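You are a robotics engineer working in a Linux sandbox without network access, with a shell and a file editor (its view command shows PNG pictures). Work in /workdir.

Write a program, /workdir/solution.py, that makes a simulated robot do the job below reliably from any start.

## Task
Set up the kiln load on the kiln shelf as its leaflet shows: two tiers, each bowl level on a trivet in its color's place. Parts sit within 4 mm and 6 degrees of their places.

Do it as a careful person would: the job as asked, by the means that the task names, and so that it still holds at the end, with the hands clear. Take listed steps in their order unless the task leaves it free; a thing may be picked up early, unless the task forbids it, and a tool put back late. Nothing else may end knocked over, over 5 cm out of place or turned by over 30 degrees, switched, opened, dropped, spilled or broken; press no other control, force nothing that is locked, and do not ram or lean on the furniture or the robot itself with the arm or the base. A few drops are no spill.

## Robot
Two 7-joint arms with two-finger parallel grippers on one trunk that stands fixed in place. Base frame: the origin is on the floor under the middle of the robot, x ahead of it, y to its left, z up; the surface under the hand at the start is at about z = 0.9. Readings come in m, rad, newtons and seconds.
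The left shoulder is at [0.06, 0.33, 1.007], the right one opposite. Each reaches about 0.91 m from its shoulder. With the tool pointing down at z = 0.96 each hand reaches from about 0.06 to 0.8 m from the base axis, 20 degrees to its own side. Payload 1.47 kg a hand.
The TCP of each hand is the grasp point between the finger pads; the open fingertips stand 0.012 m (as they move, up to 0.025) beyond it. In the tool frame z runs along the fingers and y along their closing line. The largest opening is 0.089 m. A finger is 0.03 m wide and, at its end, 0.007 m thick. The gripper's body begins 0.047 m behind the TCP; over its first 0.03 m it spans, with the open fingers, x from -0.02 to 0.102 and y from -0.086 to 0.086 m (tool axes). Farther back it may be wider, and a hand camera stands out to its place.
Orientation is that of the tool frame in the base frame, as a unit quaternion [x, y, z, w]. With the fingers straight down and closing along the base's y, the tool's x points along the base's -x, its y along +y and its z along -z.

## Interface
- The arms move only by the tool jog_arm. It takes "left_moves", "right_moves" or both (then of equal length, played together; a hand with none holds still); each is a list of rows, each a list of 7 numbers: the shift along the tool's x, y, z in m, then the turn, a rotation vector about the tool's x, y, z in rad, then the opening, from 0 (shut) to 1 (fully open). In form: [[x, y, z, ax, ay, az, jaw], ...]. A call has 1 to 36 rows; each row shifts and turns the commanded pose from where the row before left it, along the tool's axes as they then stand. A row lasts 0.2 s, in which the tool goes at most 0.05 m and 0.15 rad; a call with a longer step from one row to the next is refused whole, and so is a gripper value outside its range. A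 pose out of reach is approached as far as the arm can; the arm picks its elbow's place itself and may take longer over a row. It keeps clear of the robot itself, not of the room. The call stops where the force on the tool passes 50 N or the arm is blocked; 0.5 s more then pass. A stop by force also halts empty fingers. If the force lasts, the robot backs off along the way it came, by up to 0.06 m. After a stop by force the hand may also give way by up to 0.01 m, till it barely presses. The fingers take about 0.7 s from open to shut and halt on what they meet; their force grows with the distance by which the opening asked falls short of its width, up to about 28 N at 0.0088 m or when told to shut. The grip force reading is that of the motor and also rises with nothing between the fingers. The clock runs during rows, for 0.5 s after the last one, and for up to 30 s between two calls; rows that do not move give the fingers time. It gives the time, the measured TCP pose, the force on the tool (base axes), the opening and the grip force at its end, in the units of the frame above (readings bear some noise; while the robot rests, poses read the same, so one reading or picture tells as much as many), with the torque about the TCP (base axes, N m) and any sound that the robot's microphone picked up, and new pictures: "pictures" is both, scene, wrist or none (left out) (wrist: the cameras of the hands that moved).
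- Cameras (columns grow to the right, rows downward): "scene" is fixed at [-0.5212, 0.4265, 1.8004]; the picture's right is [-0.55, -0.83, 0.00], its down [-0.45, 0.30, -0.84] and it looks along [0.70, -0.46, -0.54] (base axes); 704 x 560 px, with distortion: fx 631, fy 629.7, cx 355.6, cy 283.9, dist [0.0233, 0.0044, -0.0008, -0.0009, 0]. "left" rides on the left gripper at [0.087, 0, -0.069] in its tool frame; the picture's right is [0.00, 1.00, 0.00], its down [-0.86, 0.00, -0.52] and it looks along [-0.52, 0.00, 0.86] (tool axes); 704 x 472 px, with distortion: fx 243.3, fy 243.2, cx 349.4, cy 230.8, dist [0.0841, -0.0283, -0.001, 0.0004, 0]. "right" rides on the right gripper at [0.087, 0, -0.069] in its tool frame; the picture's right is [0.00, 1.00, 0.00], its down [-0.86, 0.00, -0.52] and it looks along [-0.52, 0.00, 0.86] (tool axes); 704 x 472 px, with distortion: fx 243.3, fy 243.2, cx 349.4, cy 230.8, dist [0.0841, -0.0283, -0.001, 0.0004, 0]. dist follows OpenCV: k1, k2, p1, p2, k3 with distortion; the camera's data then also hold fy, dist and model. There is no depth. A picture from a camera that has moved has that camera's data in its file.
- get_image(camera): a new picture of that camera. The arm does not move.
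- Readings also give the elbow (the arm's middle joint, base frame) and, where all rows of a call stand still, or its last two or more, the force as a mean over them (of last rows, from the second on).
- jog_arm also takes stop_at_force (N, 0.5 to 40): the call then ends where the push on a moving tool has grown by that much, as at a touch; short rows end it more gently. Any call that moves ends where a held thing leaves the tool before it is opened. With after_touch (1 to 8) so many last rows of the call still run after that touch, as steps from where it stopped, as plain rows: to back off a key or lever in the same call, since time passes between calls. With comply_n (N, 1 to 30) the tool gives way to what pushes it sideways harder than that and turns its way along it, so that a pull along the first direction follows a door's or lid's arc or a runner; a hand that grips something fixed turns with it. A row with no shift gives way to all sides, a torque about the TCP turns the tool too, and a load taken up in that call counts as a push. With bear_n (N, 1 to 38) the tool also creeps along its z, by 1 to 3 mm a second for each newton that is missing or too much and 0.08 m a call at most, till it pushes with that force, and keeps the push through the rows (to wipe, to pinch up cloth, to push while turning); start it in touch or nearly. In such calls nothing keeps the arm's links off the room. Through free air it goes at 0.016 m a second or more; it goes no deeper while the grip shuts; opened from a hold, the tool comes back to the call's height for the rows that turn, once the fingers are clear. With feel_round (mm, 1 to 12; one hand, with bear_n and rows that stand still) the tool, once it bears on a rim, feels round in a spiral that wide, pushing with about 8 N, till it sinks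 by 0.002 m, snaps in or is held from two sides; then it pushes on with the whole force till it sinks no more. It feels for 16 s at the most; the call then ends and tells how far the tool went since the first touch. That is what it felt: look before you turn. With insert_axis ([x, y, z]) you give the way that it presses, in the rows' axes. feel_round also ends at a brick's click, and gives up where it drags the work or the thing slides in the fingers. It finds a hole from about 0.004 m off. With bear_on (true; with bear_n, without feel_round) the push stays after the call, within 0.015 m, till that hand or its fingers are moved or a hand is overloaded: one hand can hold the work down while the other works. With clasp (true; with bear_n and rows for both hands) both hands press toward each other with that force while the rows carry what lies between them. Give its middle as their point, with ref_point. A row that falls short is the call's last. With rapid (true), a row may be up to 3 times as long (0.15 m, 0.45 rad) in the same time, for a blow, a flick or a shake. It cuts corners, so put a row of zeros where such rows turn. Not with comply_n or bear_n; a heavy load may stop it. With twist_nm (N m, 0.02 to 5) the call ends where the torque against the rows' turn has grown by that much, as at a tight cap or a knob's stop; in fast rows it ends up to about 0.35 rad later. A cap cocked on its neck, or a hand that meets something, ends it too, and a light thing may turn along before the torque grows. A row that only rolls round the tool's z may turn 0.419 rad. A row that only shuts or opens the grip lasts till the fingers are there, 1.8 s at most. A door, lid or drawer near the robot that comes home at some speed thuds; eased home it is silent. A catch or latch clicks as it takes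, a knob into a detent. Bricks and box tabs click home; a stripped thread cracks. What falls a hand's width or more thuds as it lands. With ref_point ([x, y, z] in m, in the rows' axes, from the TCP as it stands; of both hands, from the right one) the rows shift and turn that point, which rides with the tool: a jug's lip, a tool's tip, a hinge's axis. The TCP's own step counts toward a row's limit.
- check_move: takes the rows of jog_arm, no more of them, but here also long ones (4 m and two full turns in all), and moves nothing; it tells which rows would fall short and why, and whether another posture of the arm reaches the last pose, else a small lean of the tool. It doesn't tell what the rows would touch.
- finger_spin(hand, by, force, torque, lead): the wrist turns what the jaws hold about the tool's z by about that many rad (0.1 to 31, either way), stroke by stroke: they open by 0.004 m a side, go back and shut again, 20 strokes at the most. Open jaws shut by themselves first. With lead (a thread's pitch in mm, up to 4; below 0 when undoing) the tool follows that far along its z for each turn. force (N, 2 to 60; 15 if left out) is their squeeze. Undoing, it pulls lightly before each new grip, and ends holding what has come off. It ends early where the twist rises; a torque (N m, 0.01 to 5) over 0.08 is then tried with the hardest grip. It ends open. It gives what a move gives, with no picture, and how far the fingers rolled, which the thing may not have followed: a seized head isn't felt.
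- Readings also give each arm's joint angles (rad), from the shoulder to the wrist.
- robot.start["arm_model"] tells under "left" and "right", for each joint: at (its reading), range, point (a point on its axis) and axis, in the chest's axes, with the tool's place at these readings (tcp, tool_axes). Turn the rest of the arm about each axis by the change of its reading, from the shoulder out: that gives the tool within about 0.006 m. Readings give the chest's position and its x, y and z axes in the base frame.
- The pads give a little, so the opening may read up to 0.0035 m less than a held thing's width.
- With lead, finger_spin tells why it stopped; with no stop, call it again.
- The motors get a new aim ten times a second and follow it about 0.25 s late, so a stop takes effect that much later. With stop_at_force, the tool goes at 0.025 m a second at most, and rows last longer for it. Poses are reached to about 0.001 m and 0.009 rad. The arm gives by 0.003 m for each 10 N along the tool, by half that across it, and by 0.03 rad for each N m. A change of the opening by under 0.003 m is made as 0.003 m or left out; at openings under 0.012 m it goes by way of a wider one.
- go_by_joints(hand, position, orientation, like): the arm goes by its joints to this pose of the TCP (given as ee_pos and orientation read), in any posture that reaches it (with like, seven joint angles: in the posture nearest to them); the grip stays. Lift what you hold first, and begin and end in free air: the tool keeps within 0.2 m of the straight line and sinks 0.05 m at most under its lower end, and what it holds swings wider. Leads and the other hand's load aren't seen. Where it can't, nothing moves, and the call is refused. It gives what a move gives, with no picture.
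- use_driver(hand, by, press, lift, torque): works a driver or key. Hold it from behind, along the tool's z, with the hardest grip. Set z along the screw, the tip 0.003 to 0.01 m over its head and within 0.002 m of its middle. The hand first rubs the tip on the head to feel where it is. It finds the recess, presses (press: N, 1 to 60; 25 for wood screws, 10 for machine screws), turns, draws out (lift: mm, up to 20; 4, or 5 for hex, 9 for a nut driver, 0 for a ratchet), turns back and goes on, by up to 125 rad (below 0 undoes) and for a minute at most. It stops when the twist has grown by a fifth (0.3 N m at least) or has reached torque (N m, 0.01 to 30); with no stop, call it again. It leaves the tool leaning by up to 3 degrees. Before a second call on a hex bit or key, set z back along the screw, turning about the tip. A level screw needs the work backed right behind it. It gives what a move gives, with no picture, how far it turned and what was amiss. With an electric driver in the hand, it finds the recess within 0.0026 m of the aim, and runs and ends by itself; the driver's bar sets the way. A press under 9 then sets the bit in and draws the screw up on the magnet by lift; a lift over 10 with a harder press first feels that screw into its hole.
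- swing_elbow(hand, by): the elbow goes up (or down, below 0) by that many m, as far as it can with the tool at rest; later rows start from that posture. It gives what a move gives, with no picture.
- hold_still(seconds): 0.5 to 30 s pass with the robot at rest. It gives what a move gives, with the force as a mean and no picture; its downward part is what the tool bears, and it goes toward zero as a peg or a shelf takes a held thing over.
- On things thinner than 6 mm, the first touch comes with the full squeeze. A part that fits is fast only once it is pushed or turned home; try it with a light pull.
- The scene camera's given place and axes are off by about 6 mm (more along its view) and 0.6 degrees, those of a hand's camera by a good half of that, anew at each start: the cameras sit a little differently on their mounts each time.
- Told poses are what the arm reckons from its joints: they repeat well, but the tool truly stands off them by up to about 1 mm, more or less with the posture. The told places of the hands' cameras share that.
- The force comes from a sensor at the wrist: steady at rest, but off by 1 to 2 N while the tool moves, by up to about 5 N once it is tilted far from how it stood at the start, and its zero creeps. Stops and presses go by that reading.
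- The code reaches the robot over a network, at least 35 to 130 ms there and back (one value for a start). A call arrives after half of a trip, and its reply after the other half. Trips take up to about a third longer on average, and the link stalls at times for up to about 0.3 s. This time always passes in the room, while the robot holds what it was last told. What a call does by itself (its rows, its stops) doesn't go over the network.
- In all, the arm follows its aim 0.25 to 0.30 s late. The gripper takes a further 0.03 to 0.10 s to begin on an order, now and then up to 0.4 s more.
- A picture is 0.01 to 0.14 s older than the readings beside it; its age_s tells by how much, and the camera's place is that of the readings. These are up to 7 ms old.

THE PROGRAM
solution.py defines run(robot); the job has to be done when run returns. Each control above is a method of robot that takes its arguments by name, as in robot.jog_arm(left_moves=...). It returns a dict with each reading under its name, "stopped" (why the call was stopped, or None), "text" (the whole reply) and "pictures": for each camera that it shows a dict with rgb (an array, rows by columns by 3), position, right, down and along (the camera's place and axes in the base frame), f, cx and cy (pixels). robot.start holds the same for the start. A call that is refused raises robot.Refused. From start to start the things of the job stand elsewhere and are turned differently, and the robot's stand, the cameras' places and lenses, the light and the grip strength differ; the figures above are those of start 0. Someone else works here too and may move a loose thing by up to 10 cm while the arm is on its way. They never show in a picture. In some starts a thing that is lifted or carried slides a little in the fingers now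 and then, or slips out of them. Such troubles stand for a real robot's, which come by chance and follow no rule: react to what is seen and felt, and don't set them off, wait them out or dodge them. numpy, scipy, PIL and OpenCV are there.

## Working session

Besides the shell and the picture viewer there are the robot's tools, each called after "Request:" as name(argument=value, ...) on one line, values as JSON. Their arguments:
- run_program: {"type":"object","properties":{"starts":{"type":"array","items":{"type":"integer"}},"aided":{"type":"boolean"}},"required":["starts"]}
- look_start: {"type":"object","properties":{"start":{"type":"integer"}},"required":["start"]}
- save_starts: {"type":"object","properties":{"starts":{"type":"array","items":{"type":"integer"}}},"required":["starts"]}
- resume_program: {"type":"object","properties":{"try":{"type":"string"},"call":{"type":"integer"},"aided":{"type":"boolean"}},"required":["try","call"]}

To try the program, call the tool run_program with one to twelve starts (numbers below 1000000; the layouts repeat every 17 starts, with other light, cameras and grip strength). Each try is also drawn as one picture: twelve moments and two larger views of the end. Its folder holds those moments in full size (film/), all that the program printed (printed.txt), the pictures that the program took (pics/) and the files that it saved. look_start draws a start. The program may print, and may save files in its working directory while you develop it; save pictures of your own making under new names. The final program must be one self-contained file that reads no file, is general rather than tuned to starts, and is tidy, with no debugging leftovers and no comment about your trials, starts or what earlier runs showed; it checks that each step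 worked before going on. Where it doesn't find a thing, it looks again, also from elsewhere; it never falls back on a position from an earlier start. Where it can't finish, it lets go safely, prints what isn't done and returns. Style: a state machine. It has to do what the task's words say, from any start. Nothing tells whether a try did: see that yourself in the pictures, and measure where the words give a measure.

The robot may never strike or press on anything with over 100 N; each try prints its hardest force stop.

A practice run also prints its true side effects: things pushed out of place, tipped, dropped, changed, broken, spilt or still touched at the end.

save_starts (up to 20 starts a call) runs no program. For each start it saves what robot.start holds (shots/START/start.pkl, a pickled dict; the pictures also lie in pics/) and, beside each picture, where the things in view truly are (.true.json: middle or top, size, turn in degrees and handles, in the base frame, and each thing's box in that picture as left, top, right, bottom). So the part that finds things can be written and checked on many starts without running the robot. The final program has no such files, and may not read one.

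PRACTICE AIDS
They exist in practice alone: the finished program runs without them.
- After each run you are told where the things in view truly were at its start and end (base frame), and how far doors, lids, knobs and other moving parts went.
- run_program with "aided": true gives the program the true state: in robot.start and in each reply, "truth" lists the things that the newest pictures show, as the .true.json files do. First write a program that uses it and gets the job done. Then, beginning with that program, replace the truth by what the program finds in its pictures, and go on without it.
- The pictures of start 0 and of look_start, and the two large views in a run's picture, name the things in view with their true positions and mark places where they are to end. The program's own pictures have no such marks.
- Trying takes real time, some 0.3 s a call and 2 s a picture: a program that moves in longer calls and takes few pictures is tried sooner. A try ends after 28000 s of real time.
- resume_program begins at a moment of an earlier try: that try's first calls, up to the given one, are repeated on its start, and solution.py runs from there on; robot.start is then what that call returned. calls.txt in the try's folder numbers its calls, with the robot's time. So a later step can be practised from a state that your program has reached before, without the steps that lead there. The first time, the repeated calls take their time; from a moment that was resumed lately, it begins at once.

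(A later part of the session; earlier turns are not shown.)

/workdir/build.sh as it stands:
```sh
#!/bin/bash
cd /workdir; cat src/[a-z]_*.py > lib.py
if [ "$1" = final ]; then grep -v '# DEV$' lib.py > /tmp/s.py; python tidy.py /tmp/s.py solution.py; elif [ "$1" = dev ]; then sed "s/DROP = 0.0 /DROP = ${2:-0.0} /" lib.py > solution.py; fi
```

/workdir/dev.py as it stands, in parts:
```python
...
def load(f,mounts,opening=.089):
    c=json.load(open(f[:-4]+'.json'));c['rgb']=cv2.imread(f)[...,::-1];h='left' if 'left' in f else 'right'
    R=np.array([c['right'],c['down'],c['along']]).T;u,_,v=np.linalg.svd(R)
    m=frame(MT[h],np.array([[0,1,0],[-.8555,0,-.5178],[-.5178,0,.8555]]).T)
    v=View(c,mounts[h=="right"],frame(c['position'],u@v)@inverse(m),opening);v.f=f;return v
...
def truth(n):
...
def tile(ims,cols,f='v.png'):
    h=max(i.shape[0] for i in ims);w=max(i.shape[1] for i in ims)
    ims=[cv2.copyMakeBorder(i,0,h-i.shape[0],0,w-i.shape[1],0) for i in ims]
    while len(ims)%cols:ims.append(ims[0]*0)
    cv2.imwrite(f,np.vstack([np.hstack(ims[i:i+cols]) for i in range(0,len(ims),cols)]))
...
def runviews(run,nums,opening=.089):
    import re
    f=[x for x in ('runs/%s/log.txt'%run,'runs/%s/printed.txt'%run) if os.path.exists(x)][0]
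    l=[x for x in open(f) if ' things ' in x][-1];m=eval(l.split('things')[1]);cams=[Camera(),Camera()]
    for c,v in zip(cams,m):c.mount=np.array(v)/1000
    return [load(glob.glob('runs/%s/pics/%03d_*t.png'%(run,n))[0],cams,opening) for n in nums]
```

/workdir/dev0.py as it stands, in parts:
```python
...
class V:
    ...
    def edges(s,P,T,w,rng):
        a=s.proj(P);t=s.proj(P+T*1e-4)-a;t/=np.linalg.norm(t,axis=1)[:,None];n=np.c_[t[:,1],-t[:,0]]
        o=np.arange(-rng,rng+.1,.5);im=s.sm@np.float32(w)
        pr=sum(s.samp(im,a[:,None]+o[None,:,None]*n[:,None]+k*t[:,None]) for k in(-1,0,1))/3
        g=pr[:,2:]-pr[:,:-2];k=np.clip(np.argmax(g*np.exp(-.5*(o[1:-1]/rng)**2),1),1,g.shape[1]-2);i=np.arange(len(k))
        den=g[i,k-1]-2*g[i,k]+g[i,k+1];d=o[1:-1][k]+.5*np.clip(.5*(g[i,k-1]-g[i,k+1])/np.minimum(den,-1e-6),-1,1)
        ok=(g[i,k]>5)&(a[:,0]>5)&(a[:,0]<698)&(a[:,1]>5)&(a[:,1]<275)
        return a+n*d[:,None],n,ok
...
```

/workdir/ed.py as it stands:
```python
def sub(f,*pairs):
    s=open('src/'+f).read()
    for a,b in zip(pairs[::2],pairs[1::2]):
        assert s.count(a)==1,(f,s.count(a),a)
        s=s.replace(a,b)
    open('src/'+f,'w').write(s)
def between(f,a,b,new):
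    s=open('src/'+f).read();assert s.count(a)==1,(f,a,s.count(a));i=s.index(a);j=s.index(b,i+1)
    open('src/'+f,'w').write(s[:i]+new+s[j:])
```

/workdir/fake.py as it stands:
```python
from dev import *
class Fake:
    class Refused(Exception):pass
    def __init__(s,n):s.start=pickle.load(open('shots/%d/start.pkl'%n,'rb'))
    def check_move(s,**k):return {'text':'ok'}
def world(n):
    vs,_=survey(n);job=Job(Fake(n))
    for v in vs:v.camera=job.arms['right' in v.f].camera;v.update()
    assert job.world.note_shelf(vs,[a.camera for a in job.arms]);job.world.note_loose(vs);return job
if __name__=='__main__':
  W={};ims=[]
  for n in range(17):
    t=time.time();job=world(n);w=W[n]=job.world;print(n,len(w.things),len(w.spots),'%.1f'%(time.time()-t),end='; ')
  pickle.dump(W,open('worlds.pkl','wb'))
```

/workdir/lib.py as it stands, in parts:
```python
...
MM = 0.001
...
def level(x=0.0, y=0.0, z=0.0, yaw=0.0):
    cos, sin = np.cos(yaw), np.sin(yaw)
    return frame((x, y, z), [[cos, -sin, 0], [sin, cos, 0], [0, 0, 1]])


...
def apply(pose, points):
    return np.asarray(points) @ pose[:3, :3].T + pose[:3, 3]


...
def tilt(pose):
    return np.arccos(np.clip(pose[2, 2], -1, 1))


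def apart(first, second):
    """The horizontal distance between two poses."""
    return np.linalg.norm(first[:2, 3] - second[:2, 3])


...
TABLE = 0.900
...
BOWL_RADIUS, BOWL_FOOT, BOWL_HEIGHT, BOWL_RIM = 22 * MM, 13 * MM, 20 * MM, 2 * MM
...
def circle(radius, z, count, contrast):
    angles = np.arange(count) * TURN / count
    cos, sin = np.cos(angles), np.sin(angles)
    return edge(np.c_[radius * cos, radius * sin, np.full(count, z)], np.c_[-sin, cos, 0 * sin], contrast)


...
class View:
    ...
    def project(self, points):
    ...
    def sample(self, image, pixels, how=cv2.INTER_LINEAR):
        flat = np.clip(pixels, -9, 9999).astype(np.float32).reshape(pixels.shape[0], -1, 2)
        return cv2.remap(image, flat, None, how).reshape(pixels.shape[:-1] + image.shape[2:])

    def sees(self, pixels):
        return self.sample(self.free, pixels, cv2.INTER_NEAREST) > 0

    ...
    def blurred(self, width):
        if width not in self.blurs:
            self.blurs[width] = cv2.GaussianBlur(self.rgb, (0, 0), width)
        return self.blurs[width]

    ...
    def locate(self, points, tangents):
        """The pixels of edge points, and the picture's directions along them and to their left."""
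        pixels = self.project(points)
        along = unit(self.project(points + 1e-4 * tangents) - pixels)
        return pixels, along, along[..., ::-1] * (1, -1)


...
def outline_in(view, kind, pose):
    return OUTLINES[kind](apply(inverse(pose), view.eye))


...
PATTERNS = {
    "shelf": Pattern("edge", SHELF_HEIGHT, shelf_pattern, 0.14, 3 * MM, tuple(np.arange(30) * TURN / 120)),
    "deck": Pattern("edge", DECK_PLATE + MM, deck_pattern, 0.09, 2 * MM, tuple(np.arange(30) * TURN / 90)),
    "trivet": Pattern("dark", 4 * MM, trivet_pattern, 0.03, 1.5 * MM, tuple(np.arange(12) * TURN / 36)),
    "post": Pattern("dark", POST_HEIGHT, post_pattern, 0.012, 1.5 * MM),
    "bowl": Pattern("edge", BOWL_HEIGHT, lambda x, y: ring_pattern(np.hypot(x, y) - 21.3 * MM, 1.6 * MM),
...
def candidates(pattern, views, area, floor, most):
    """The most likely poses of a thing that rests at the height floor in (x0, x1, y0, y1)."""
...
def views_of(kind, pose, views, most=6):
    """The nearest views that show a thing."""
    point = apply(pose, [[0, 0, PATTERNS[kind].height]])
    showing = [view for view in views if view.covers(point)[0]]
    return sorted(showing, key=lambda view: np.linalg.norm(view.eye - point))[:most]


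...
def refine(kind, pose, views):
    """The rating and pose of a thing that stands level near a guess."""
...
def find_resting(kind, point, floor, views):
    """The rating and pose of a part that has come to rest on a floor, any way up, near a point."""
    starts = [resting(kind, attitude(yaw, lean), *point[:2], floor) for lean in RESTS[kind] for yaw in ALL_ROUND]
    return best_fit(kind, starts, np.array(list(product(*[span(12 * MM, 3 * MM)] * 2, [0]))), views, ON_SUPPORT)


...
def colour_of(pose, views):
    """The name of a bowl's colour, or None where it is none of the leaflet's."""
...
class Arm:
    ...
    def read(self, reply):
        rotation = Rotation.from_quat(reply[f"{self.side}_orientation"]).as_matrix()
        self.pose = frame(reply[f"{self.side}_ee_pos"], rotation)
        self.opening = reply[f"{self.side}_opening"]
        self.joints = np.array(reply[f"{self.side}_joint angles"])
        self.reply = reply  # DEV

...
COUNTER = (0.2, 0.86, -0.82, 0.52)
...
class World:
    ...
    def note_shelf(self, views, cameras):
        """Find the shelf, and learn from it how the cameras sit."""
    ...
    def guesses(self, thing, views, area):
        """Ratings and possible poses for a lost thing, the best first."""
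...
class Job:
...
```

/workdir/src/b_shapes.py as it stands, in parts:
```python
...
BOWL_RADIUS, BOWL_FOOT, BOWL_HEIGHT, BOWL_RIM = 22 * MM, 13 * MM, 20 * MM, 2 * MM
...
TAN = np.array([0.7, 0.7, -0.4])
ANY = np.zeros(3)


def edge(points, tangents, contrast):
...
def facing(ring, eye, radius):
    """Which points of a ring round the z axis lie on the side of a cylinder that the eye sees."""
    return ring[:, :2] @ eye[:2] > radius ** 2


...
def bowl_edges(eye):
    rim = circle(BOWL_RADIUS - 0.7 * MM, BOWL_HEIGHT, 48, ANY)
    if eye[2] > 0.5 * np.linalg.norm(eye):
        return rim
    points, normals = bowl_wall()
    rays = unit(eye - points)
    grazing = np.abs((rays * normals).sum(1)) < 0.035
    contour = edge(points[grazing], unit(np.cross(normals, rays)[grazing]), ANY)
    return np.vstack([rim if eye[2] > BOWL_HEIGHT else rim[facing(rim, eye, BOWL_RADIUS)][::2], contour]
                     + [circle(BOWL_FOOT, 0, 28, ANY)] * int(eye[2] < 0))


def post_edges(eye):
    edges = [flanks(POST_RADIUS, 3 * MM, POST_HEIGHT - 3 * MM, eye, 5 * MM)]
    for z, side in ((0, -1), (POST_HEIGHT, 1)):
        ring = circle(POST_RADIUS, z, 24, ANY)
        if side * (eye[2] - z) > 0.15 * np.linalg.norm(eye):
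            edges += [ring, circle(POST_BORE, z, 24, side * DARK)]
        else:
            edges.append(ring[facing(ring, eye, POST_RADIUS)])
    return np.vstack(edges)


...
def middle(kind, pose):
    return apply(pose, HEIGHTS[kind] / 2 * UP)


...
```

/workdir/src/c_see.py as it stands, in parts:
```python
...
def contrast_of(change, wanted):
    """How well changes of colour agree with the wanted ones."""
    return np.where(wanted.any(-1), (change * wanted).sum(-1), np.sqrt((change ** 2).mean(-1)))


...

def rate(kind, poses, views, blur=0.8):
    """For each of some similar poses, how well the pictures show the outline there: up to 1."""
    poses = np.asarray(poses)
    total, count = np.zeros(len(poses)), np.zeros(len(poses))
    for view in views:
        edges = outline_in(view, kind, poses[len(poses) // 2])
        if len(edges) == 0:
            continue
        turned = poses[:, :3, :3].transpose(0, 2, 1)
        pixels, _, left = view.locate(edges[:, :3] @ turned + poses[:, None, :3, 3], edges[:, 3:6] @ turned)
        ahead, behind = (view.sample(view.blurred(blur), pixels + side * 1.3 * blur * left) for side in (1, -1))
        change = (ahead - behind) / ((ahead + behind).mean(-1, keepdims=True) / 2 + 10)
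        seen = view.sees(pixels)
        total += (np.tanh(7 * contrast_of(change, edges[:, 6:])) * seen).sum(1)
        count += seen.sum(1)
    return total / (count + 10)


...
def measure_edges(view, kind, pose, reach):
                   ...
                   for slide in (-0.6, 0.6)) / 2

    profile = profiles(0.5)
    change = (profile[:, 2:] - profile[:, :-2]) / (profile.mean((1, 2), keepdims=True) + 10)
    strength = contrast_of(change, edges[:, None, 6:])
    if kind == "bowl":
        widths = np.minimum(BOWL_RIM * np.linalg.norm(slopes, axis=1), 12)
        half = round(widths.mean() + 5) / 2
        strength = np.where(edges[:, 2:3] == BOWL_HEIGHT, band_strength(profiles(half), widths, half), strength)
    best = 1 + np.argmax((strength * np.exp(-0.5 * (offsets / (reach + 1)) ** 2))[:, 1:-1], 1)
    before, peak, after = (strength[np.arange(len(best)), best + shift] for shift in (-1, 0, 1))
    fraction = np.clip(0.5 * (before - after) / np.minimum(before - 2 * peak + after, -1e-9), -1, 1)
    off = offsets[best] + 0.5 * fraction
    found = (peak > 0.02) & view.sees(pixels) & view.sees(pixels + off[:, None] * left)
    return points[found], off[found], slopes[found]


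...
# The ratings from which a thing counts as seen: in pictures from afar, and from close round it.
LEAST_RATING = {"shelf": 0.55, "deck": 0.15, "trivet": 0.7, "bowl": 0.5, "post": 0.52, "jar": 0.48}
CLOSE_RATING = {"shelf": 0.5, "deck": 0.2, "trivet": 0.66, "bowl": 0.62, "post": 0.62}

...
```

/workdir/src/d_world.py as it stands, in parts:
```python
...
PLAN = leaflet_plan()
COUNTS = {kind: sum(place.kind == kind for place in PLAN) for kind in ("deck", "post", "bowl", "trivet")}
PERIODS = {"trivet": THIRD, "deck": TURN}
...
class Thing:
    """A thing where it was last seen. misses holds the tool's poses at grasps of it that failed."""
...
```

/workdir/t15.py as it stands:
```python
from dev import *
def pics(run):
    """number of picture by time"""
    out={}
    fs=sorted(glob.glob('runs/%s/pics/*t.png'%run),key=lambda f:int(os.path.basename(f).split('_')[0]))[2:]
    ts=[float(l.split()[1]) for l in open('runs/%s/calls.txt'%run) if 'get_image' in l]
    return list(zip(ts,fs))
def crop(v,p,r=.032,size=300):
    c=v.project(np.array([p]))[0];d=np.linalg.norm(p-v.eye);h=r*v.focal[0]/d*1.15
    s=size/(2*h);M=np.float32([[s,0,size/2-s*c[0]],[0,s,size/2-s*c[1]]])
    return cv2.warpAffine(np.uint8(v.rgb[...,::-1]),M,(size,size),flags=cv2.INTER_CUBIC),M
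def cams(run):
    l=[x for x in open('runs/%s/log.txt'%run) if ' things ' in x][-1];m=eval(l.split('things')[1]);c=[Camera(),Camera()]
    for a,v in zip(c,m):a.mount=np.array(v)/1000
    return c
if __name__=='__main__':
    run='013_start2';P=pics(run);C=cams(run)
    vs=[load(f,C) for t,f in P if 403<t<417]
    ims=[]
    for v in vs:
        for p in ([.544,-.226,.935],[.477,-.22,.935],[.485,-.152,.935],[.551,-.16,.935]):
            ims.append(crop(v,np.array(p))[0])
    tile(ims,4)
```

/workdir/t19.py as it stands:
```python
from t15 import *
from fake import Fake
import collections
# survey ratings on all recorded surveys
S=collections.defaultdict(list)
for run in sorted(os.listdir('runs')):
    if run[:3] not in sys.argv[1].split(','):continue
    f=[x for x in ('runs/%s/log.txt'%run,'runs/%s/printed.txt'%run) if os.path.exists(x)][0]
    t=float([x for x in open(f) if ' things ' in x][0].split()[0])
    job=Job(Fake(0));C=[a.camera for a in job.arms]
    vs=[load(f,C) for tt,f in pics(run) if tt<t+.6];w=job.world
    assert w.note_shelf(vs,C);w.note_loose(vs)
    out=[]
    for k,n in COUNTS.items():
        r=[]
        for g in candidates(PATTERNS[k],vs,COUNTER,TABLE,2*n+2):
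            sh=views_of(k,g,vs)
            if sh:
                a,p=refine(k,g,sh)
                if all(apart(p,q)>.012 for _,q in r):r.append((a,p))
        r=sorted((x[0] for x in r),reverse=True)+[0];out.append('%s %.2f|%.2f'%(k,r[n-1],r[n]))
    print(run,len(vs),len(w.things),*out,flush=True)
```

View /workdir/v.png

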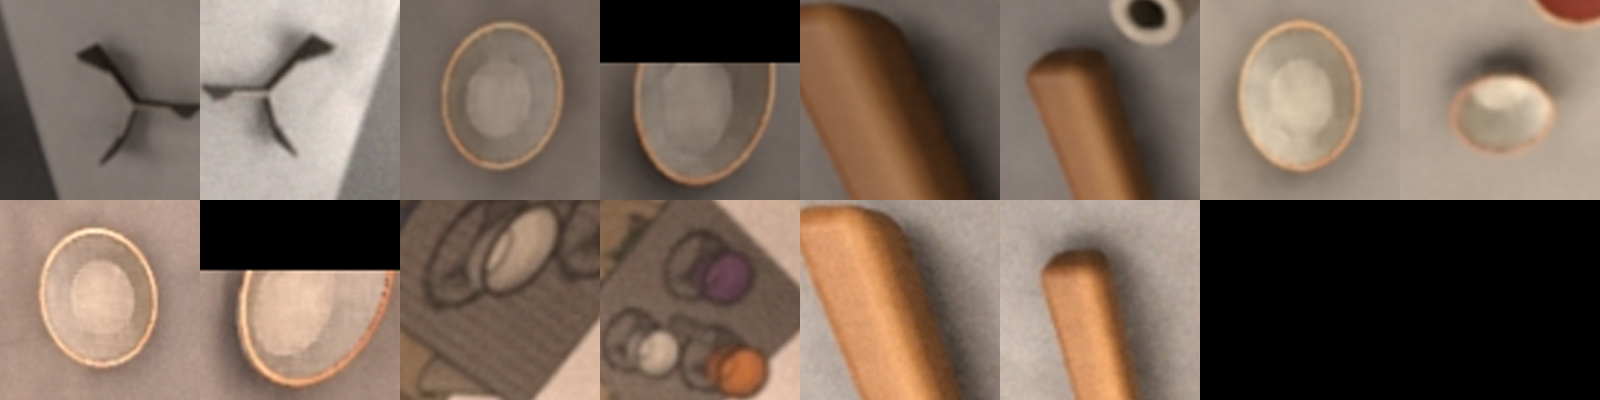

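```bash
cd /workdir && cat > t20.py <<'E'
from t15 import *
from fake import Fake
if not os.path.exists('bc.pkl'):
  B=[]
  for run in sorted(os.listdir('runs')):
    if run[:3] not in('012','013'):continue
    f=[x for x in ('runs/%s/log.txt'%run,'runs/%s/printed.txt'%run) if os.path.exists(x)][0]
    t=float([x for x in open(f) if ' things ' in x][0].split()[0])
    job=Job(Fake(0));C=[a.camera for a in job.arms]
    vs=[load(f,C) for tt,f in pics(run) if tt<t+.6];w=job.world
    assert w.note_shelf(vs,C)
    tr=[T for k,_,T in truth(int(run.split('start')[1])) if k=='bowl'];seen=[]
    for g in candidates(PATTERNS['bowl'],vs,COUNTER,TABLE,24):
        sh=views_of('bowl',g,vs)
        if sh:
            a,p=refine('bowl',g,sh)
            d=min(apart(p,T) for T in tr)
            if d<.004 or (d>.012 and a<.62):B.append((run,p,[v.f for v in sh],C,d<.004,colour_of(p,sh)))
  pickle.dump(B,open('bc.pkl','wb'))
B=pickle.load(open('bc.pkl','rb'));VV={};D=[]
for run,p,fs,C,ok,col in B:
    vs=[VV.setdefault(f,None) or VV.__setitem__(f,load(f,C)) or VV[f] for f in fs];per=[]
    for v in vs:
        e=outline_in(v,'bowl',p);pts=apply(p,e[:,:3]);px,_,left=v.locate(pts,e[:,3:6]@p[:3,:3].T);d=BOWL_RIM/2*v.focal[0]/np.linalg.norm(p[:3,3]-v.eye)
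        im=v.blurred(.8);S={k:v.sample(im,px+k*left) for k in (0,1.04,-1.04)};S['a'],S['b']=(v.sample(im,px+s*(d+1.04)*left) for s in (1,-1));per.append((S,v.sees(px)))
    D.append((ok,col,per))
n=lambda x:np.sqrt((x**2).mean(-1))
def ev(name,fn):
    R=[]
    for ok,col,per in D:
        t=[((fn(S,(S['a']+S['b']).mean(-1)/2+10)*s).sum(),s.sum()) for S,s in per];t=np.array(sorted(t,key=lambda x:-x[0]/(x[1]+10))[:3]);R.append(t[:,0].sum()/(t[:,1].sum()+10))
    R=np.array(R);ok=np.array([d[0] for d in D]);i=np.argsort(np.where(ok,R,9))[:5]
    print('%-14s'%name,np.round(R[i],2),[D[j][1] for j in i],'med %.2f'%np.median(R[ok]),np.round(np.sort(R[~ok])[::-1][:6],2))
st=lambda S,l:n(S[1.04]-S[-1.04])/l;rd=lambda S,l:n(2*S[0]-S['a']-S['b'])/l;wd=lambda S,l:n(S['a']-S['b'])/l
ev('old',lambda S,l:np.tanh(7*st(S,l)))
for k in (3.5,5,7):ev('ridge%g'%k,lambda S,l:np.tanh(k*rd(S,l)))
ev('both',lambda S,l:np.tanh(5*np.hypot(rd(S,l),st(S,l))))
ev('min',lambda S,l:np.tanh(12*np.minimum(n(S[0]-S['a']),n(S[0]-S['b']))/l))
cu=lambda S,l:((2*S[0]-S['a']-S['b'])@[.8,-.1,-.5])/l
ev('copper',lambda S,l:np.tanh(7*cu(S,l)))
ev('copper+',lambda S,l:np.tanh(7*(cu(S,l)+.5*st(S,l))))
ev('copper+r',lambda S,l:np.tanh(4*(cu(S,l)+rd(S,l))))
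ev('copper+rs',lambda S,l:np.tanh(3.5*(cu(S,l)+np.hypot(st(S,l),rd(S,l)))))
E
python t20.py
```

```text
old            [0.71 0.72 0.72 0.73 0.74] ['blue', 'blue', 'orange', 'blue', 'green'] med 0.79 [0.61 0.59 0.58 0.58 0.58 0.57]
ridge3.5       [0.28 0.31 0.37 0.38 0.38] ['orange', 'orange', 'yellow', 'yellow', 'yellow'] med 0.61 [0.65 0.62 0.42 0.42 0.41 0.39]
ridge5         [0.4  0.42 0.49 0.49 0.5 ] ['orange', 'orange', 'yellow', 'yellow', 'yellow'] med 0.71 [0.77 0.73 0.5  0.49 0.48 0.48]
ridge7         [0.51 0.53 0.6  0.6  0.6 ] ['orange', 'orange', 'yellow', 'green', 'yellow'] med 0.79 [0.85 0.81 0.59 0.56 0.55 0.55]
both           [0.74 0.74 0.74 0.74 0.74] ['blue', 'yellow', 'yellow', 'blue', 'yellow'] med 0.84 [0.81 0.78 0.64 0.62 0.61 0.61]
min            [0.71 0.72 0.73 0.73 0.73] ['blue', 'blue', 'blue', 'blue', 'blue'] med 0.81 [0.69 0.66 0.63 0.6  0.58 0.57]
copper         [-0.08 -0.    0.02  0.03  0.06] ['orange', 'yellow', 'yellow', 'orange', 'yellow'] med 0.67 [0.8  0.73 0.58 0.56 0.09 0.05]
copper+        [0.45 0.47 0.49 0.52 0.53] ['orange', 'orange', 'yellow', 'yellow', 'yellow'] med 0.86 [0.84 0.83 0.74 0.72 0.41 0.39]
copper+r       [0.43 0.44 0.45 0.47 0.48] ['orange', 'orange', 'orange', 'yellow', 'yellow'] med 0.81 [0.85 0.82 0.64 0.61 0.46 0.43]
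copper+rs      [0.64 0.64 0.64 0.65 0.65] ['yellow', 'yellow', 'orange', 'orange', 'orange'] med 0.85 [0.84 0.82 0.69 0.67 0.56 0.54]
```

```bash
cd /workdir && python - <<'E'
s=open('t20.py').read()
s=s.replace("    D.append((ok,col,per))","    ok=ok or any(np.linalg.norm(p[:2,3]-q)<.004 and run.endswith('t'+k) for k,q in (('4',(.5448,-.4518)),('2',(.5454,-.7062)),('10',(.6156,-.4008))))\n    D.append((ok,col,per,run,p))")
s=s.replace("for ok,col,per in D","for ok,col,per,_,_ in D").replace("np.round(np.sort(R[~ok])[::-1][:6],2))","np.round(np.sort(R[~ok])[::-1][:6],2),[(D[j][3][4:],D[j][1],np.round(D[j][4][:2,3],2).tolist()) for j in np.argsort(np.where(ok,9,-R))[:2]])")
s+="""ev('st+cu',lambda S,l:np.tanh(6*np.hypot(st(S,l),np.maximum(cu(S,l),0))))
ev('min8',lambda S,l:np.tanh(9*np.minimum(n(S[0]-S['a']),n(S[0]-S['b']))/l))
"""
open('t20.py','w').write(s)
E
python t20.py
```

```text
old            [0.51 0.51 0.58 0.61 0.71] ['white', 'white', 'white', 'white', 'blue'] med 0.79 [0.59 0.58 0.58 0.57 0.56 0.56] [('start3', 'white', [0.25, -0.04]), ('start6', 'orange', [0.31, -0.32])]
ridge3.5       [0.28 0.31 0.34 0.37 0.37] ['orange', 'orange', 'white', 'white', 'yellow'] med 0.61 [0.42 0.42 0.41 0.39 0.38 0.37] [('start2', 'white', [0.66, -0.15]), ('start4', 'white', [0.25, -0.02])]
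ridge5         [0.4  0.42 0.45 0.48 0.49] ['orange', 'orange', 'white', 'white', 'yellow'] med 0.71 [0.5  0.49 0.48 0.46 0.46 0.44] [('start2', 'white', [0.66, -0.15]), ('start4', 'white', [0.25, -0.02])]
ridge7         [0.51 0.53 0.56 0.59 0.6 ] ['orange', 'orange', 'white', 'white', 'yellow'] med 0.79 [0.55 0.55 0.55 0.53 0.53 0.52] [('start4', 'white', [0.25, -0.02]), ('start2', 'white', [0.66, -0.15])]
both           [0.61 0.64 0.74 0.74 0.74] ['white', 'white', 'blue', 'yellow', 'yellow'] med 0.83 [0.62 0.61 0.61 0.6  0.6  0.59] [('start4', 'white', [0.25, -0.02]), ('start3', 'white', [0.25, -0.04])]
min            [0.6  0.63 0.66 0.69 0.71] ['white', 'white', 'white', 'white', 'blue'] med 0.81 [0.58 0.57 0.55 0.55 0.53 0.53] [('start0', 'orange', [0.31, -0.17]), ('start6', 'orange', [0.31, -0.32])]
copper         [-0.08 -0.    0.02  0.03  0.06] ['orange', 'yellow', 'yellow', 'orange', 'yellow'] med 0.67 [0.09 0.05 0.05 0.05 0.05 0.05] [('start6', 'white', [0.76, -0.02]), ('start2', 'white', [0.66, -0.15])]
copper+        [0.45 0.47 0.49 0.52 0.53] ['orange', 'orange', 'yellow', 'yellow', 'yellow'] med 0.85 [0.41 0.39 0.38 0.37 0.35 0.35] [('start2', 'white', [0.66, -0.15]), ('start4', 'white', [0.66, 0.01])]
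copper+r       [0.43 0.44 0.45 0.47 0.48] ['orange', 'orange', 'orange', 'yellow', 'yellow'] med 0.81 [0.46 0.43 0.42 0.4  0.4  0.38] [('start2', 'white', [0.66, -0.15]), ('start6', 'white', [0.85, -0.12])]
copper+rs      [0.64 0.64 0.64 0.65 0.65] ['yellow', 'yellow', 'orange', 'orange', 'orange'] med 0.84 [0.56 0.54 0.54 0.52 0.5  0.49] [('start2', 'white', [0.66, -0.15]), ('start4', 'white', [0.25, -0.02])]
st+cu          [0.67 0.69 0.69 0.73 0.73] ['white', 'white', 'orange', 'yellow', 'yellow'] med 0.84 [0.57 0.56 0.55 0.55 0.54 0.53] [('start3', 'white', [0.25, -0.04]), ('start4', 'white', [0.25, -0.02])]
min8           [0.51 0.54 0.58 0.61 0.62] ['white', 'white', 'white', 'white', 'blue'] med 0.73 [0.49 0.49 0.48 0.47 0.47 0.46] [('start0', 'orange', [0.31, -0.17]), ('start6', 'orange', [0.31, -0.32])]
```

```bash
cd /workdir && sed -i '/^ev(/d;/^for k in (3.5/d' t20.py && cat >> t20.py <<'E'
for a in (.5,.7,1):
  for k in (5,7):
    ev('cu+%gst %g'%(a,k),lambda S,l:np.tanh(k*(cu(S,l)+a*st(S,l))))
    ev('mx+%gst %g'%(a,k),lambda S,l:np.tanh(k*(np.maximum(cu(S,l),0)+a*st(S,l))))
E
python t20.py | cut -c1-150
```

```text
cu+0.5st 5     [0.36 0.37 0.39 0.42 0.42] ['orange', 'orange', 'yellow', 'yellow', 'yellow'] med 0.77 [0.36 0.32 0.31 0.3  0.29 0.29] [('start2', 'whi
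mx+0.5st 5     [0.46 0.47 0.48 0.48 0.49] ['orange', 'orange', 'yellow', 'yellow', 'yellow'] med 0.77 [0.44 0.41 0.4  0.37 0.36 0.35] [('start2', 'whi
cu+0.5st 7     [0.45 0.47 0.49 0.52 0.53] ['orange', 'orange', 'yellow', 'yellow', 'yellow'] med 0.85 [0.41 0.39 0.38 0.37 0.35 0.35] [('start2', 'whi
mx+0.5st 7     [0.58 0.6  0.6  0.61 0.61] ['orange', 'orange', 'yellow', 'yellow', 'yellow'] med 0.85 [0.5  0.49 0.48 0.45 0.44 0.44] [('start2', 'whi
cu+0.7st 5     [0.47 0.5  0.51 0.53 0.54] ['orange', 'orange', 'yellow', 'yellow', 'yellow'] med 0.81 [0.42 0.4  0.39 0.39 0.38 0.37] [('start2', 'whi
mx+0.7st 5     [0.56 0.58 0.59 0.59 0.59] ['orange', 'yellow', 'yellow', 'orange', 'yellow'] med 0.81 [0.49 0.48 0.47 0.44 0.43 0.42] [('start2', 'whi
cu+0.7st 7     [0.57 0.61 0.62 0.64 0.65] ['orange', 'yellow', 'orange', 'yellow', 'yellow'] med 0.88 [0.48 0.47 0.46 0.45 0.45 0.44] [('start6', 'ora
mx+0.7st 7     [0.68 0.7  0.71 0.71 0.72] ['orange', 'yellow', 'orange', 'yellow', 'yellow'] med 0.88 [0.55 0.54 0.54 0.53 0.53 0.52] [('start3', 'whi
cu+1st 5       [0.59 0.63 0.65 0.66 0.67] ['orange', 'yellow', 'orange', 'yellow', 'yellow'] med 0.86 [0.49 0.49 0.48 0.48 0.47 0.46] [('start3', 'whi
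mx+1st 5       [0.67 0.7  0.7  0.7  0.7 ] ['orange', 'white', 'yellow', 'yellow', 'yellow'] med 0.86 [0.55 0.54 0.54 0.52 0.52 0.51] [('start3', 'whit
cu+1st 7       [0.69 0.73 0.76 0.76 0.77] ['orange', 'yellow', 'orange', 'yellow', 'yellow'] med 0.90 [0.59 0.55 0.54 0.54 0.53 0.52] [('start6', 'ora
mx+1st 7       [0.77 0.79 0.8  0.8  0.81] ['orange', 'white', 'yellow', 'white', 'orange'] med 0.90 [0.62 0.61 0.6  0.59 0.59 0.58] [('start6', 'orang
```

```bash
cd /workdir && python - <<'E'
from ed import *
sub('b_shapes.py','ANY = np.zeros(3)\n','ANY = np.zeros(3)\nCOPPER = np.array([0.8, -0.1, -0.5])\n')
sub('c_see.py','''        ahead, behind = (view.sample(view.blurred(blur), pixels + side * 1.3 * blur * left) for side in (1, -1))
        change = (ahead - behind) / ((ahead + behind).mean(-1, keepdims=True) / 2 + 10)
        seen = view.sees(pixels)
        total += (np.tanh(7 * contrast_of(change, edges[:, 6:])) * seen).sum(1)
''','''        image, aside = view.blurred(blur), 1.3 * blur
        ahead, behind = (view.sample(image, pixels + side * aside * left) for side in (1, -1))
        strength = contrast_of(ahead - behind, edges[:, 6:])
        if kind == "bowl":
            aside += BOWL_RIM / 2 * view.focal[0] / np.linalg.norm(poses[0, :3, 3] - view.eye)
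            ridge = sum(weight * view.sample(image, pixels + side * aside * left)
                        for side, weight in ((-1, -1), (0, 2), (1, -1)))
            strength += np.maximum(ridge @ COPPER, 0) * on_rim(edges)
        seen = view.sees(pixels)
        total += (np.tanh(7 * strength / ((ahead + behind).mean(-1) / 2 + 10)) * seen).sum(1)
''',
'np.where(edges[:, 2:3] == BOWL_HEIGHT, band','np.where(on_rim(edges)[:, None], band',
'def rate(kind','''def on_rim(edges):
    """Which of a bowl's edge points lie on its copper rim."""
    return edges[:, 2] == BOWL_HEIGHT


def rate(kind''',
'"trivet": 0.7, "bowl": 0.5,','"trivet": 0.7, "bowl": 0.67,','"trivet": 0.66, "bowl": 0.62','"trivet": 0.66, "bowl": 0.66')
sub('d_world.py','("deck", "post", "bowl", "trivet")','("deck", "post", "trivet", "bowl")')
E
./build.sh; python t19.py 012,013
cat > t13.py <<'E'
from t15 import *
from fake import Fake
for run,nums,kind,col in (('012_start0',(232,234,237,239),'post',None),('012_start4',(266,268,270,273),'post',None),('012_start6',(390,394,397,399),'bowl',None)):
    vs=runviews(run,nums);w=pickle.load(open('worlds.pkl','rb'))[int(run[-1])]
    spot=np.mean([v.eye for v in vs],0);spot[2]=.91
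    w.things=[t for t in w.things if t.kind in('shelf','jar','leaflet')]
    for c in ([None] if kind=='post' else [colour_of(level(.439,-.497,.9),vs)]):
        th=Thing(kind,level(*spot[:2],.9),c,lost=True);w.things.append(th);t=time.time()
        g=w.guesses(th,vs,(spot[0]-.2,spot[0]+.2,spot[1]-.2,spot[1]+.2))
        print(run,c,'%.1fs'%(time.time()-t),[(round(r,2),np.round(middle(kind,p),3).tolist(),round(np.degrees(tilt(p)))) for r,p in g[:6]])
E
python t13.py
```

```text
012_start0 17 22 deck 0.57|0.35 post 0.78|0.52 trivet 0.86|0.48 bowl 0.83|0.61
012_start1 17 22 deck 0.57|0.05 post 0.73|0.39 trivet 0.85|0.50 bowl 0.82|0.53
012_start2 17 22 deck 0.49|0.06 post 0.83|0.41 trivet 0.83|0.34 bowl 0.79|0.51
012_start3 17 22 deck 0.63|0.06 post 0.81|0.50 trivet 0.84|0.34 bowl 0.80|0.61
012_start4 17 22 deck 0.69|0.44 post 0.79|0.44 trivet 0.76|0.54 bowl 0.87|0.59
012_start5 17 22 deck 0.75|0.49 post 0.83|0.48 trivet 0.74|0.56 bowl 0.78|0.51
012_start6 17 22 deck 0.60|0.05 post 0.81|0.43 trivet 0.78|0.38 bowl 0.90|0.63
012_start7 17 22 deck 0.57|0.06 post 0.78|0.44 trivet 0.85|0.47 bowl 0.82|0.50
013_start10 17 22 deck 0.77|0.50 post 0.72|0.44 trivet 0.75|0.56 bowl 0.81|0.53
013_start13 17 21 deck 0.72|0.46 post 0.79|0.50 trivet 0.66|0.64 bowl 0.85|0.54
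013_start15 17 22 deck 0.68|0.06 post 0.81|0.49 trivet 0.79|0.51 bowl 0.89|0.56
013_start2 17 22 deck 0.49|0.06 post 0.82|0.39 trivet 0.83|0.34 bowl 0.80|0.50
012_start0 None 2.2s [(np.float64(0.77), [0.605, -0.048, 0.911], 90), (np.float64(0.57), [0.374, 0.031, 0.911], 90)]
012_start4 None 2.3s [(np.float64(0.79), [0.568, -0.098, 0.911], 90), (np.float64(0.72), [0.489, -0.024, 0.942], 0), (np.float64(0.7), [0.483, -0.025, 0.928], 0), (np.float64(0.7), [0.488, -0.167, 0.942], 0), (np.float64(0.67), [0.483, -0.177, 0.928], 0), (np.float64(0.65), [0.331, -0.026, 0.928], 0)]
012_start6 purple 3.2s [(np.float64(0.62), [0.439, -0.497, 0.91], 180)]
```

```bash
cd /workdir && cat > t18.py <<'E'
from t15 import *
vs=runviews('012_start6',(390,394,397,399))
r,p=find_resting('bowl',np.array([.439,-.497,.9]),.9,vs);print(r,p)
ims=[];im2=[]
for v in vs:
    im,M=crop(v,middle('bowl',p),.032,350);ims.append(im.copy())
    e=outline_in(v,'bowl',p);px=v.project(apply(p,e[:,:3]))@M[:,:2].T+M[:,2]
    for q in px:cv2.circle(im,tuple(np.int32(q)),1,(0,255,0),-1)
    im2.append(im);print(len(e),rate('bowl',[p],[v]))
tile(ims+im2,4)
E
python t18.py
```

```text
0.6166391257980195 [[ 0.7045 -0.7097 -0.      0.439 ]
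 [-0.7097 -0.7045  0.     -0.497 ]
 [-0.      0.     -1.      0.92  ]
 [ 0.      0.      0.      1.    ]]
70 [0.4939]
72 [0.5412]
69 [0.5803]
72 [0.5767]
```

View /workdir/v.png

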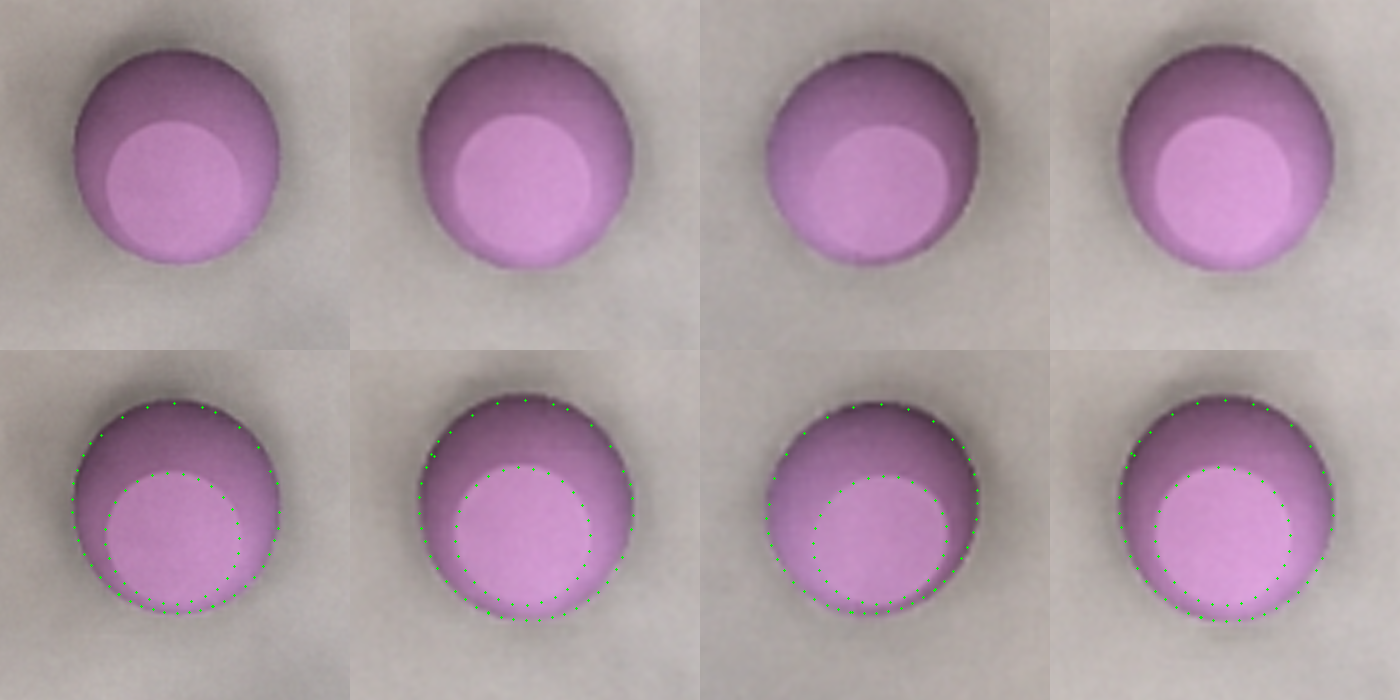

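```bash
cd /workdir && python - <<'E'
from ed import *
between('b_shapes.py','''    return np.vstack([rim if eye[2] > BOWL_HEIGHT''','def post_edges','''    if eye[2] < BOWL_HEIGHT:
        rim = circle(BOWL_RADIUS, BOWL_HEIGHT - 0.3 * MM, 32, ANY)
        rim = rim[facing(rim, eye, BOWL_RADIUS)]
    return np.vstack([rim, contour] + [circle(BOWL_FOOT, 0, 28, ANY)] * int(eye[2] < 0))


''')
sub('c_see.py','strength += np.maximum(ridge @ COPPER, 0) * on_rim(edges)','strength = np.where(on_rim(edges), strength + np.maximum(ridge @ COPPER, 0), 1.7 * strength)')
E
./build.sh dev; python t13.py | tail -1; python fake.py; python t11.py 0 7 | cut -c1-400
```

```text
012_start6 purple 3.6s [(np.float64(0.8), [0.439, -0.497, 0.91], 180)]
0 22 79 7.1; 1 22 103 6.4; 2 22 105 6.6; 3 22 80 6.9; 4 20 71 7.2; 5 22 62 6.8; 6 22 110 6.3; 7 22 92 6.5; 8 22 74 6.4; 9 22 157 6.4; 10 22 105 6.5; 11 22 103 6.3; 12 21 51 6.3; 13 21 54 6.4; 14 22 73 5.9; 15 22 57 6.0; 16 22 79 5.9; 0 tL0.3 tL0.1(0.00 -0.00) tL0.1 tL0.1(0.00 -0.00) bR1.1(0.00 -0.00) bR1.3(0.00 -0.00) bR0.4 bR0.3 pR0.0(-0.00 0.00) pR0.1 pL0.3(-0.00 0.00) pL0.1 dR0.3 tR0.1(-0.00 0.00) tR0.4(-0.00 0.00) tL0.5(0.00 -0.00) bR0.8(0.00 -0.00) bR0.2 bR0.1(-0.00 0.00) 6s
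7 tR0.3 tR0.1 tR0.1(0.00 -0.00) tR0.1(0.00 -0.00) bR1.5(-0.00 0.00) bR2.0(0.30 0.30) bR1.8(0.30 0.30) bR0.6(0.15 0.15) pR0.0(-0.00 0.00) pR0.0 pR0.3(-0.15 -0.15) pR1.1(0.30 0.30) dR0.1 tR0.1 tL0.8(-0.00 0.00) tR2.6(0.45 0.45) bR5.7(-0.30 -0.30) bR0.1 bR1.0(-0.30 -0.30) 4s
```

Request:
run_program(starts=[13,15,10,2], aided=true)

```text
start 13: the program ran to its end; ended at 683 s after 466 calls; force stops 0; side effects: none; picture: runs/015_start13/film.png
truly, at the start (base frame, m): kiln shelf middle [0.419, -0.1, 0.907], turned 173.0 degrees; kiln post middle [0.595, -0.05, 0.927], turned -57.0 degrees; kiln post middle [0.645, 0.139, 0.927], turned -55.0 degrees; kiln post middle [0.582, -0.171, 0.927], turned -141.0 degrees; kiln post middle [0.692, -0.247, 0.927], turned 150.0 degrees; steel deck middle [0.55, -0.31, 0.92], turned -90.0 degrees; wing trivet middle [0.587, 0.22, 0.91], turned -139.0 degrees; red enamel bowl middle [0.599, -0.56, 0.91], turned -30.0 degrees; wing trivet middle [0.419, 0.089, 0.91], turned 21.0 degrees; yellow enamel bowl middle [0.639, -0.458, 0.91], turned 59.0 degrees; wing trivet middle [0.485, 0.038, 0.91], turned -89.0 degrees; green enamel bowl middle [0.463, -0.479, 0.91], turned -74.0 degrees; wing trivet middle [0.565, 0.016, 0.91], turned -30.0 degrees; blue enamel bowl middle [0.69, -0.557, 0.91], turned 74.0 degrees; wing trivet middle [0.322, 0.129, 0.91], turned 4.0 degrees; orange enamel bowl middle [0.539, -0.446, 0.91], turned 56.0 degrees
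truly, at the end (base frame, m): kiln shelf middle [0.419, -0.1, 0.907], turned 173.0 degrees; kiln post middle [0.482, -0.181, 0.936], turned -64.0 degrees; kiln post middle [0.357, -0.02, 0.936], turned -122.0 degrees; kiln post middle [0.339, -0.162, 0.936], turned -134.0 degrees; steel deck middle [0.42, -0.101, 0.975], turned 173.0 degrees; wing trivet middle [0.414, -0.155, 0.975], turned 173.0 degrees; red enamel bowl middle [0.447, -0.138, 0.929], turned 23.0 degrees; yellow enamel bowl middle [0.382, -0.13, 0.929], turned 98.0 degrees; wing trivet middle [0.454, -0.135, 0.921], turned -66.0 degrees; orange enamel bowl middle [0.415, -0.147, 0.983], turned 95.0 degrees; wing trivet middle [0.388, -0.069, 0.975], turned -67.0 degrees; purple enamel bowl middle [0.464, -0.084, 0.983], turned 113.0 degrees; wing trivet middle [0.47, -0.08, 0.975], turned -67.0 degrees; white enamel bowl middle [0.381, -0.073, 0.983], turned 159.0 degrees; firing fork middle [0.37, -0.485, 0.911], turned -86.0 degrees; firebrick scrap middle [0.57, -0.642, 0.902], turned -70.0 degrees
The kiln load is set up.

start 15: the program ran to its end; ended at 909 s after 608 calls; force stops 0; side effects: none; picture: runs/015_start15/film.png
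truly, at the start (base frame, m): kiln shelf middle [0.431, -0.055, 0.907], turned 87.0 degrees; kiln post middle [0.458, 0.165, 0.927], turned 59.0 degrees; kiln post middle [0.632, -0.252, 0.927], turned 109.0 degrees; kiln post middle [0.558, -0.017, 0.927], turned 164.0 degrees; kiln post middle [0.64, -0.158, 0.927], turned -132.0 degrees; steel deck middle [0.494, -0.257, 0.92], turned -87.0 degrees; wing trivet middle [0.271, 0.012, 0.91], turned -51.0 degrees; red enamel bowl middle [0.425, -0.418, 0.91], turned -146.0 degrees; wing trivet middle [0.292, -0.142, 0.91], turned -118.0 degrees; yellow enamel bowl middle [0.539, -0.392, 0.91], turned -166.0 degrees; wing trivet middle [0.499, 0.083, 0.91], turned -66.0 degrees; green enamel bowl middle [0.61, -0.476, 0.91], turned 177.0 degrees; wing trivet middle [0.549, 0.178, 0.91], turned -112.0 degrees; blue enamel bowl middle [0.502, -0.47, 0.91], turned -72.0 degrees; wing trivet middle [0.333, 0.105, 0.91], turned -81.0 degrees; orange enamel bowl middle [0.633, -0.359, 0.91], turned 25.0 degrees
truly, at the end (base frame, m): kiln shelf middle [0.431, -0.055, 0.907], turned 87.0 degrees; kiln post middle [0.355, -0.124, 0.936], turned 141.0 degrees; kiln post middle [0.362, 0.02, 0.936], turned -170.0 degrees; kiln post middle [0.498, -0.13, 0.936], turned -105.0 degrees; steel deck middle [0.43, -0.055, 0.975], turned 87.0 degrees; wing trivet middle [0.465, -0.084, 0.921], turned -33.0 degrees; red enamel bowl middle [0.395, -0.086, 0.929], turned -89.0 degrees; wing trivet middle [0.403, -0.025, 0.921], turned -153.0 degrees; yellow enamel bowl middle [0.402, -0.02, 0.929], turned -125.0 degrees; wing trivet middle [0.399, -0.081, 0.921], turned -33.0 degrees; green enamel bowl middle [0.462, -0.088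, 0.929], turned -140.0 degrees; wing trivet middle [0.454, -0.103, 0.975], turned -153.0 degrees; blue enamel bowl middle [0.466, -0.023, 0.929], turned -15.0 degrees; orange enamel bowl middle [0.381, -0.051, 0.983], turned 68.0 degrees; wing trivet middle [0.45, -0.014, 0.975], turned 87.0 degrees; purple enamel bowl middle [0.453, -0.097, 0.983], turned -136.0 degrees
set_down was stopped: the post does not sink home
set_down was stopped: the post does not sink home
The kiln load is set up.

start 10: the program ran to its end; ended at 925 s after 595 calls; force stops 0; side effects: none; picture: runs/015_start10/film.png
truly, at the start (base frame, m): kiln shelf middle [0.543, -0.062, 0.907], turned 180.0 degrees; kiln post middle [0.541, 0.083, 0.927], turned 143.0 degrees; kiln post middle [0.449, 0.068, 0.927], turned 68.0 degrees; kiln post middle [0.677, 0.012, 0.927], turned -36.0 degrees; kiln post middle [0.663, 0.138, 0.927], turned 5.0 degrees; steel deck middle [0.604, -0.258, 0.92], turned -90.0 degrees; wing trivet middle [0.645, 0.197, 0.91], turned -96.0 degrees; red enamel bowl middle [0.698, -0.396, 0.91], turned -152.0 degrees; wing trivet middle [0.528, 0.14, 0.91], turned 77.0 degrees; yellow enamel bowl middle [0.75, -0.243, 0.91], turned 61.0 degrees; wing trivet middle [0.458, 0.125, 0.91], turned 83.0 degrees; green enamel bowl middle [0.727, -0.541, 0.91], turned -102.0 degrees; wing trivet middle [0.609, 0.112, 0.91], turned -10.0 degrees; blue enamel bowl middle [0.613, -0.49, 0.91], turned 160.0 degrees; wing trivet middle [0.39, 0.009, 0.91], turned -69.0 degrees; orange enamel bowl middle [0.376, -0.116, 0.91], turned 96.0 degrees
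truly, at the end (base frame, m): kiln shelf middle [0.543, -0.062, 0.907], turned 180.0 degrees; kiln post middle [0.47, -0.134, 0.936], turned 129.0 degrees; kiln post middle [0.471, 0.01, 0.936], turned -51.0 degrees; steel deck middle [0.544, -0.062, 0.975], turned 180.0 degrees; wing trivet middle [0.497, -0.034, 0.975], turned 60.0 degrees; wing trivet middle [0.539, -0.107, 0.975], turned 60.0 degrees; orange enamel bowl middle [0.543, -0.111, 0.983], turned 50.0 degrees; purple enamel bowl middle [0.585, -0.037, 0.983], turned 61.0 degrees; wing trivet middle [0.591, -0.034, 0.975], turned -60.0 degrees; white enamel bowl middle [0.505, -0.039, 0.983], turned -60.0 degrees; firing fork middle [0.42, -0.435, 0.911], turned -86.0 degrees; settling jar lid middle [0.52, 0.25, 1.02], turned -90.0 degrees; settling jar middle [0.52, 0.25, 0.962], turned -90.0 degrees; firebrick scrap middle [0.62, -0.592, 0.902], turned -70.0 degrees; trivet middle [0.477, -0.84, 0.959], turned -90.0 degrees; firing rack middle [0.47, -0.84, 0.942], turned -90.0 degrees
carry was stopped: stopped in row 17 (right hand): the held thing left the tool
set_down was stopped: the deck does not sink home
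The kiln load is set up.

start 2: the program ran to its end; ended at 1050 s after 722 calls; force stops 0; side effects: none; picture: runs/015_start2/film.png
truly, at the start (base frame, m): kiln shelf middle [0.514, -0.19, 0.907], turned -96.0 degrees; kiln post middle [0.432, 0.048, 0.927], turned 140.0 degrees; kiln post middle [0.391, -0.035, 0.927], turned 3.0 degrees; kiln post middle [0.66, -0.074, 0.927], turned -69.0 degrees; kiln post middle [0.379, -0.315, 0.927], turned 125.0 degrees; steel deck middle [0.58, -0.393, 0.92], turned -89.0 degrees; wing trivet middle [0.372, -0.184, 0.91], turned -19.0 degrees; red enamel bowl middle [0.575, -0.636, 0.91], turned -101.0 degrees; wing trivet middle [0.659, -0.143, 0.91], turned -69.0 degrees; yellow enamel bowl middle [0.745, -0.402, 0.91], turned -78.0 degrees; wing trivet middle [0.38, 0.225, 0.91], turned -77.0 degrees; green enamel bowl middle [0.521, -0.528, 0.91], turned 167.0 degrees; wing trivet middle [0.54, -0.029, 0.91], turned -58.0 degrees; blue enamel bowl middle [0.685, -0.621, 0.91], turned -64.0 degrees; wing trivet middle [0.452, -0.008, 0.91], turned 100.0 degrees; orange enamel bowl middle [0.714, -0.488, 0.91], turned -65.0 degrees
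truly, at the end (base frame, m): kiln shelf middle [0.514, -0.19, 0.907], turned -96.0 degrees; kiln post middle [0.435, -0.253, 0.936], turned 13.0 degrees; kiln post middle [0.451, -0.111, 0.936], turned -62.0 degrees; kiln post middle [0.579, -0.27, 0.936], turned -16.0 degrees; steel deck middle [0.514, -0.19, 0.975], turned -96.0 degrees; yellow enamel bowl middle [0.544, -0.226, 0.929], turned 97.0 degrees; wing trivet middle [0.549, -0.227, 0.921], turned -96.0 degrees; wing trivet middle [0.568, -0.196, 0.975], turned -96.0 degrees; blue enamel bowl middle [0.477, -0.22, 0.929], turned 38.0 degrees; wing trivet middle [0.476, -0.214, 0.921], turned 23.0 degrees; orange enamel bowl middle [0.563, -0.196, 0.983], turned -11.0 degrees; wing trivet middle [0.483, -0.234, 0.975], turned 144.0 degrees; purple enamel bowl middle [0.496, -0.148, 0.983], turned 47.0 degrees; wing trivet middle [0.502, -0.148, 0.975], turned -96.0 degrees; white enamel bowl middle [0.485, -0.23, 0.983], turned -108.0 degrees; firing fork middle [0.42, -0.585, 0.911], turned -86.0 degrees
set_down was stopped: the post does not sink home
The kiln load is set up.
```

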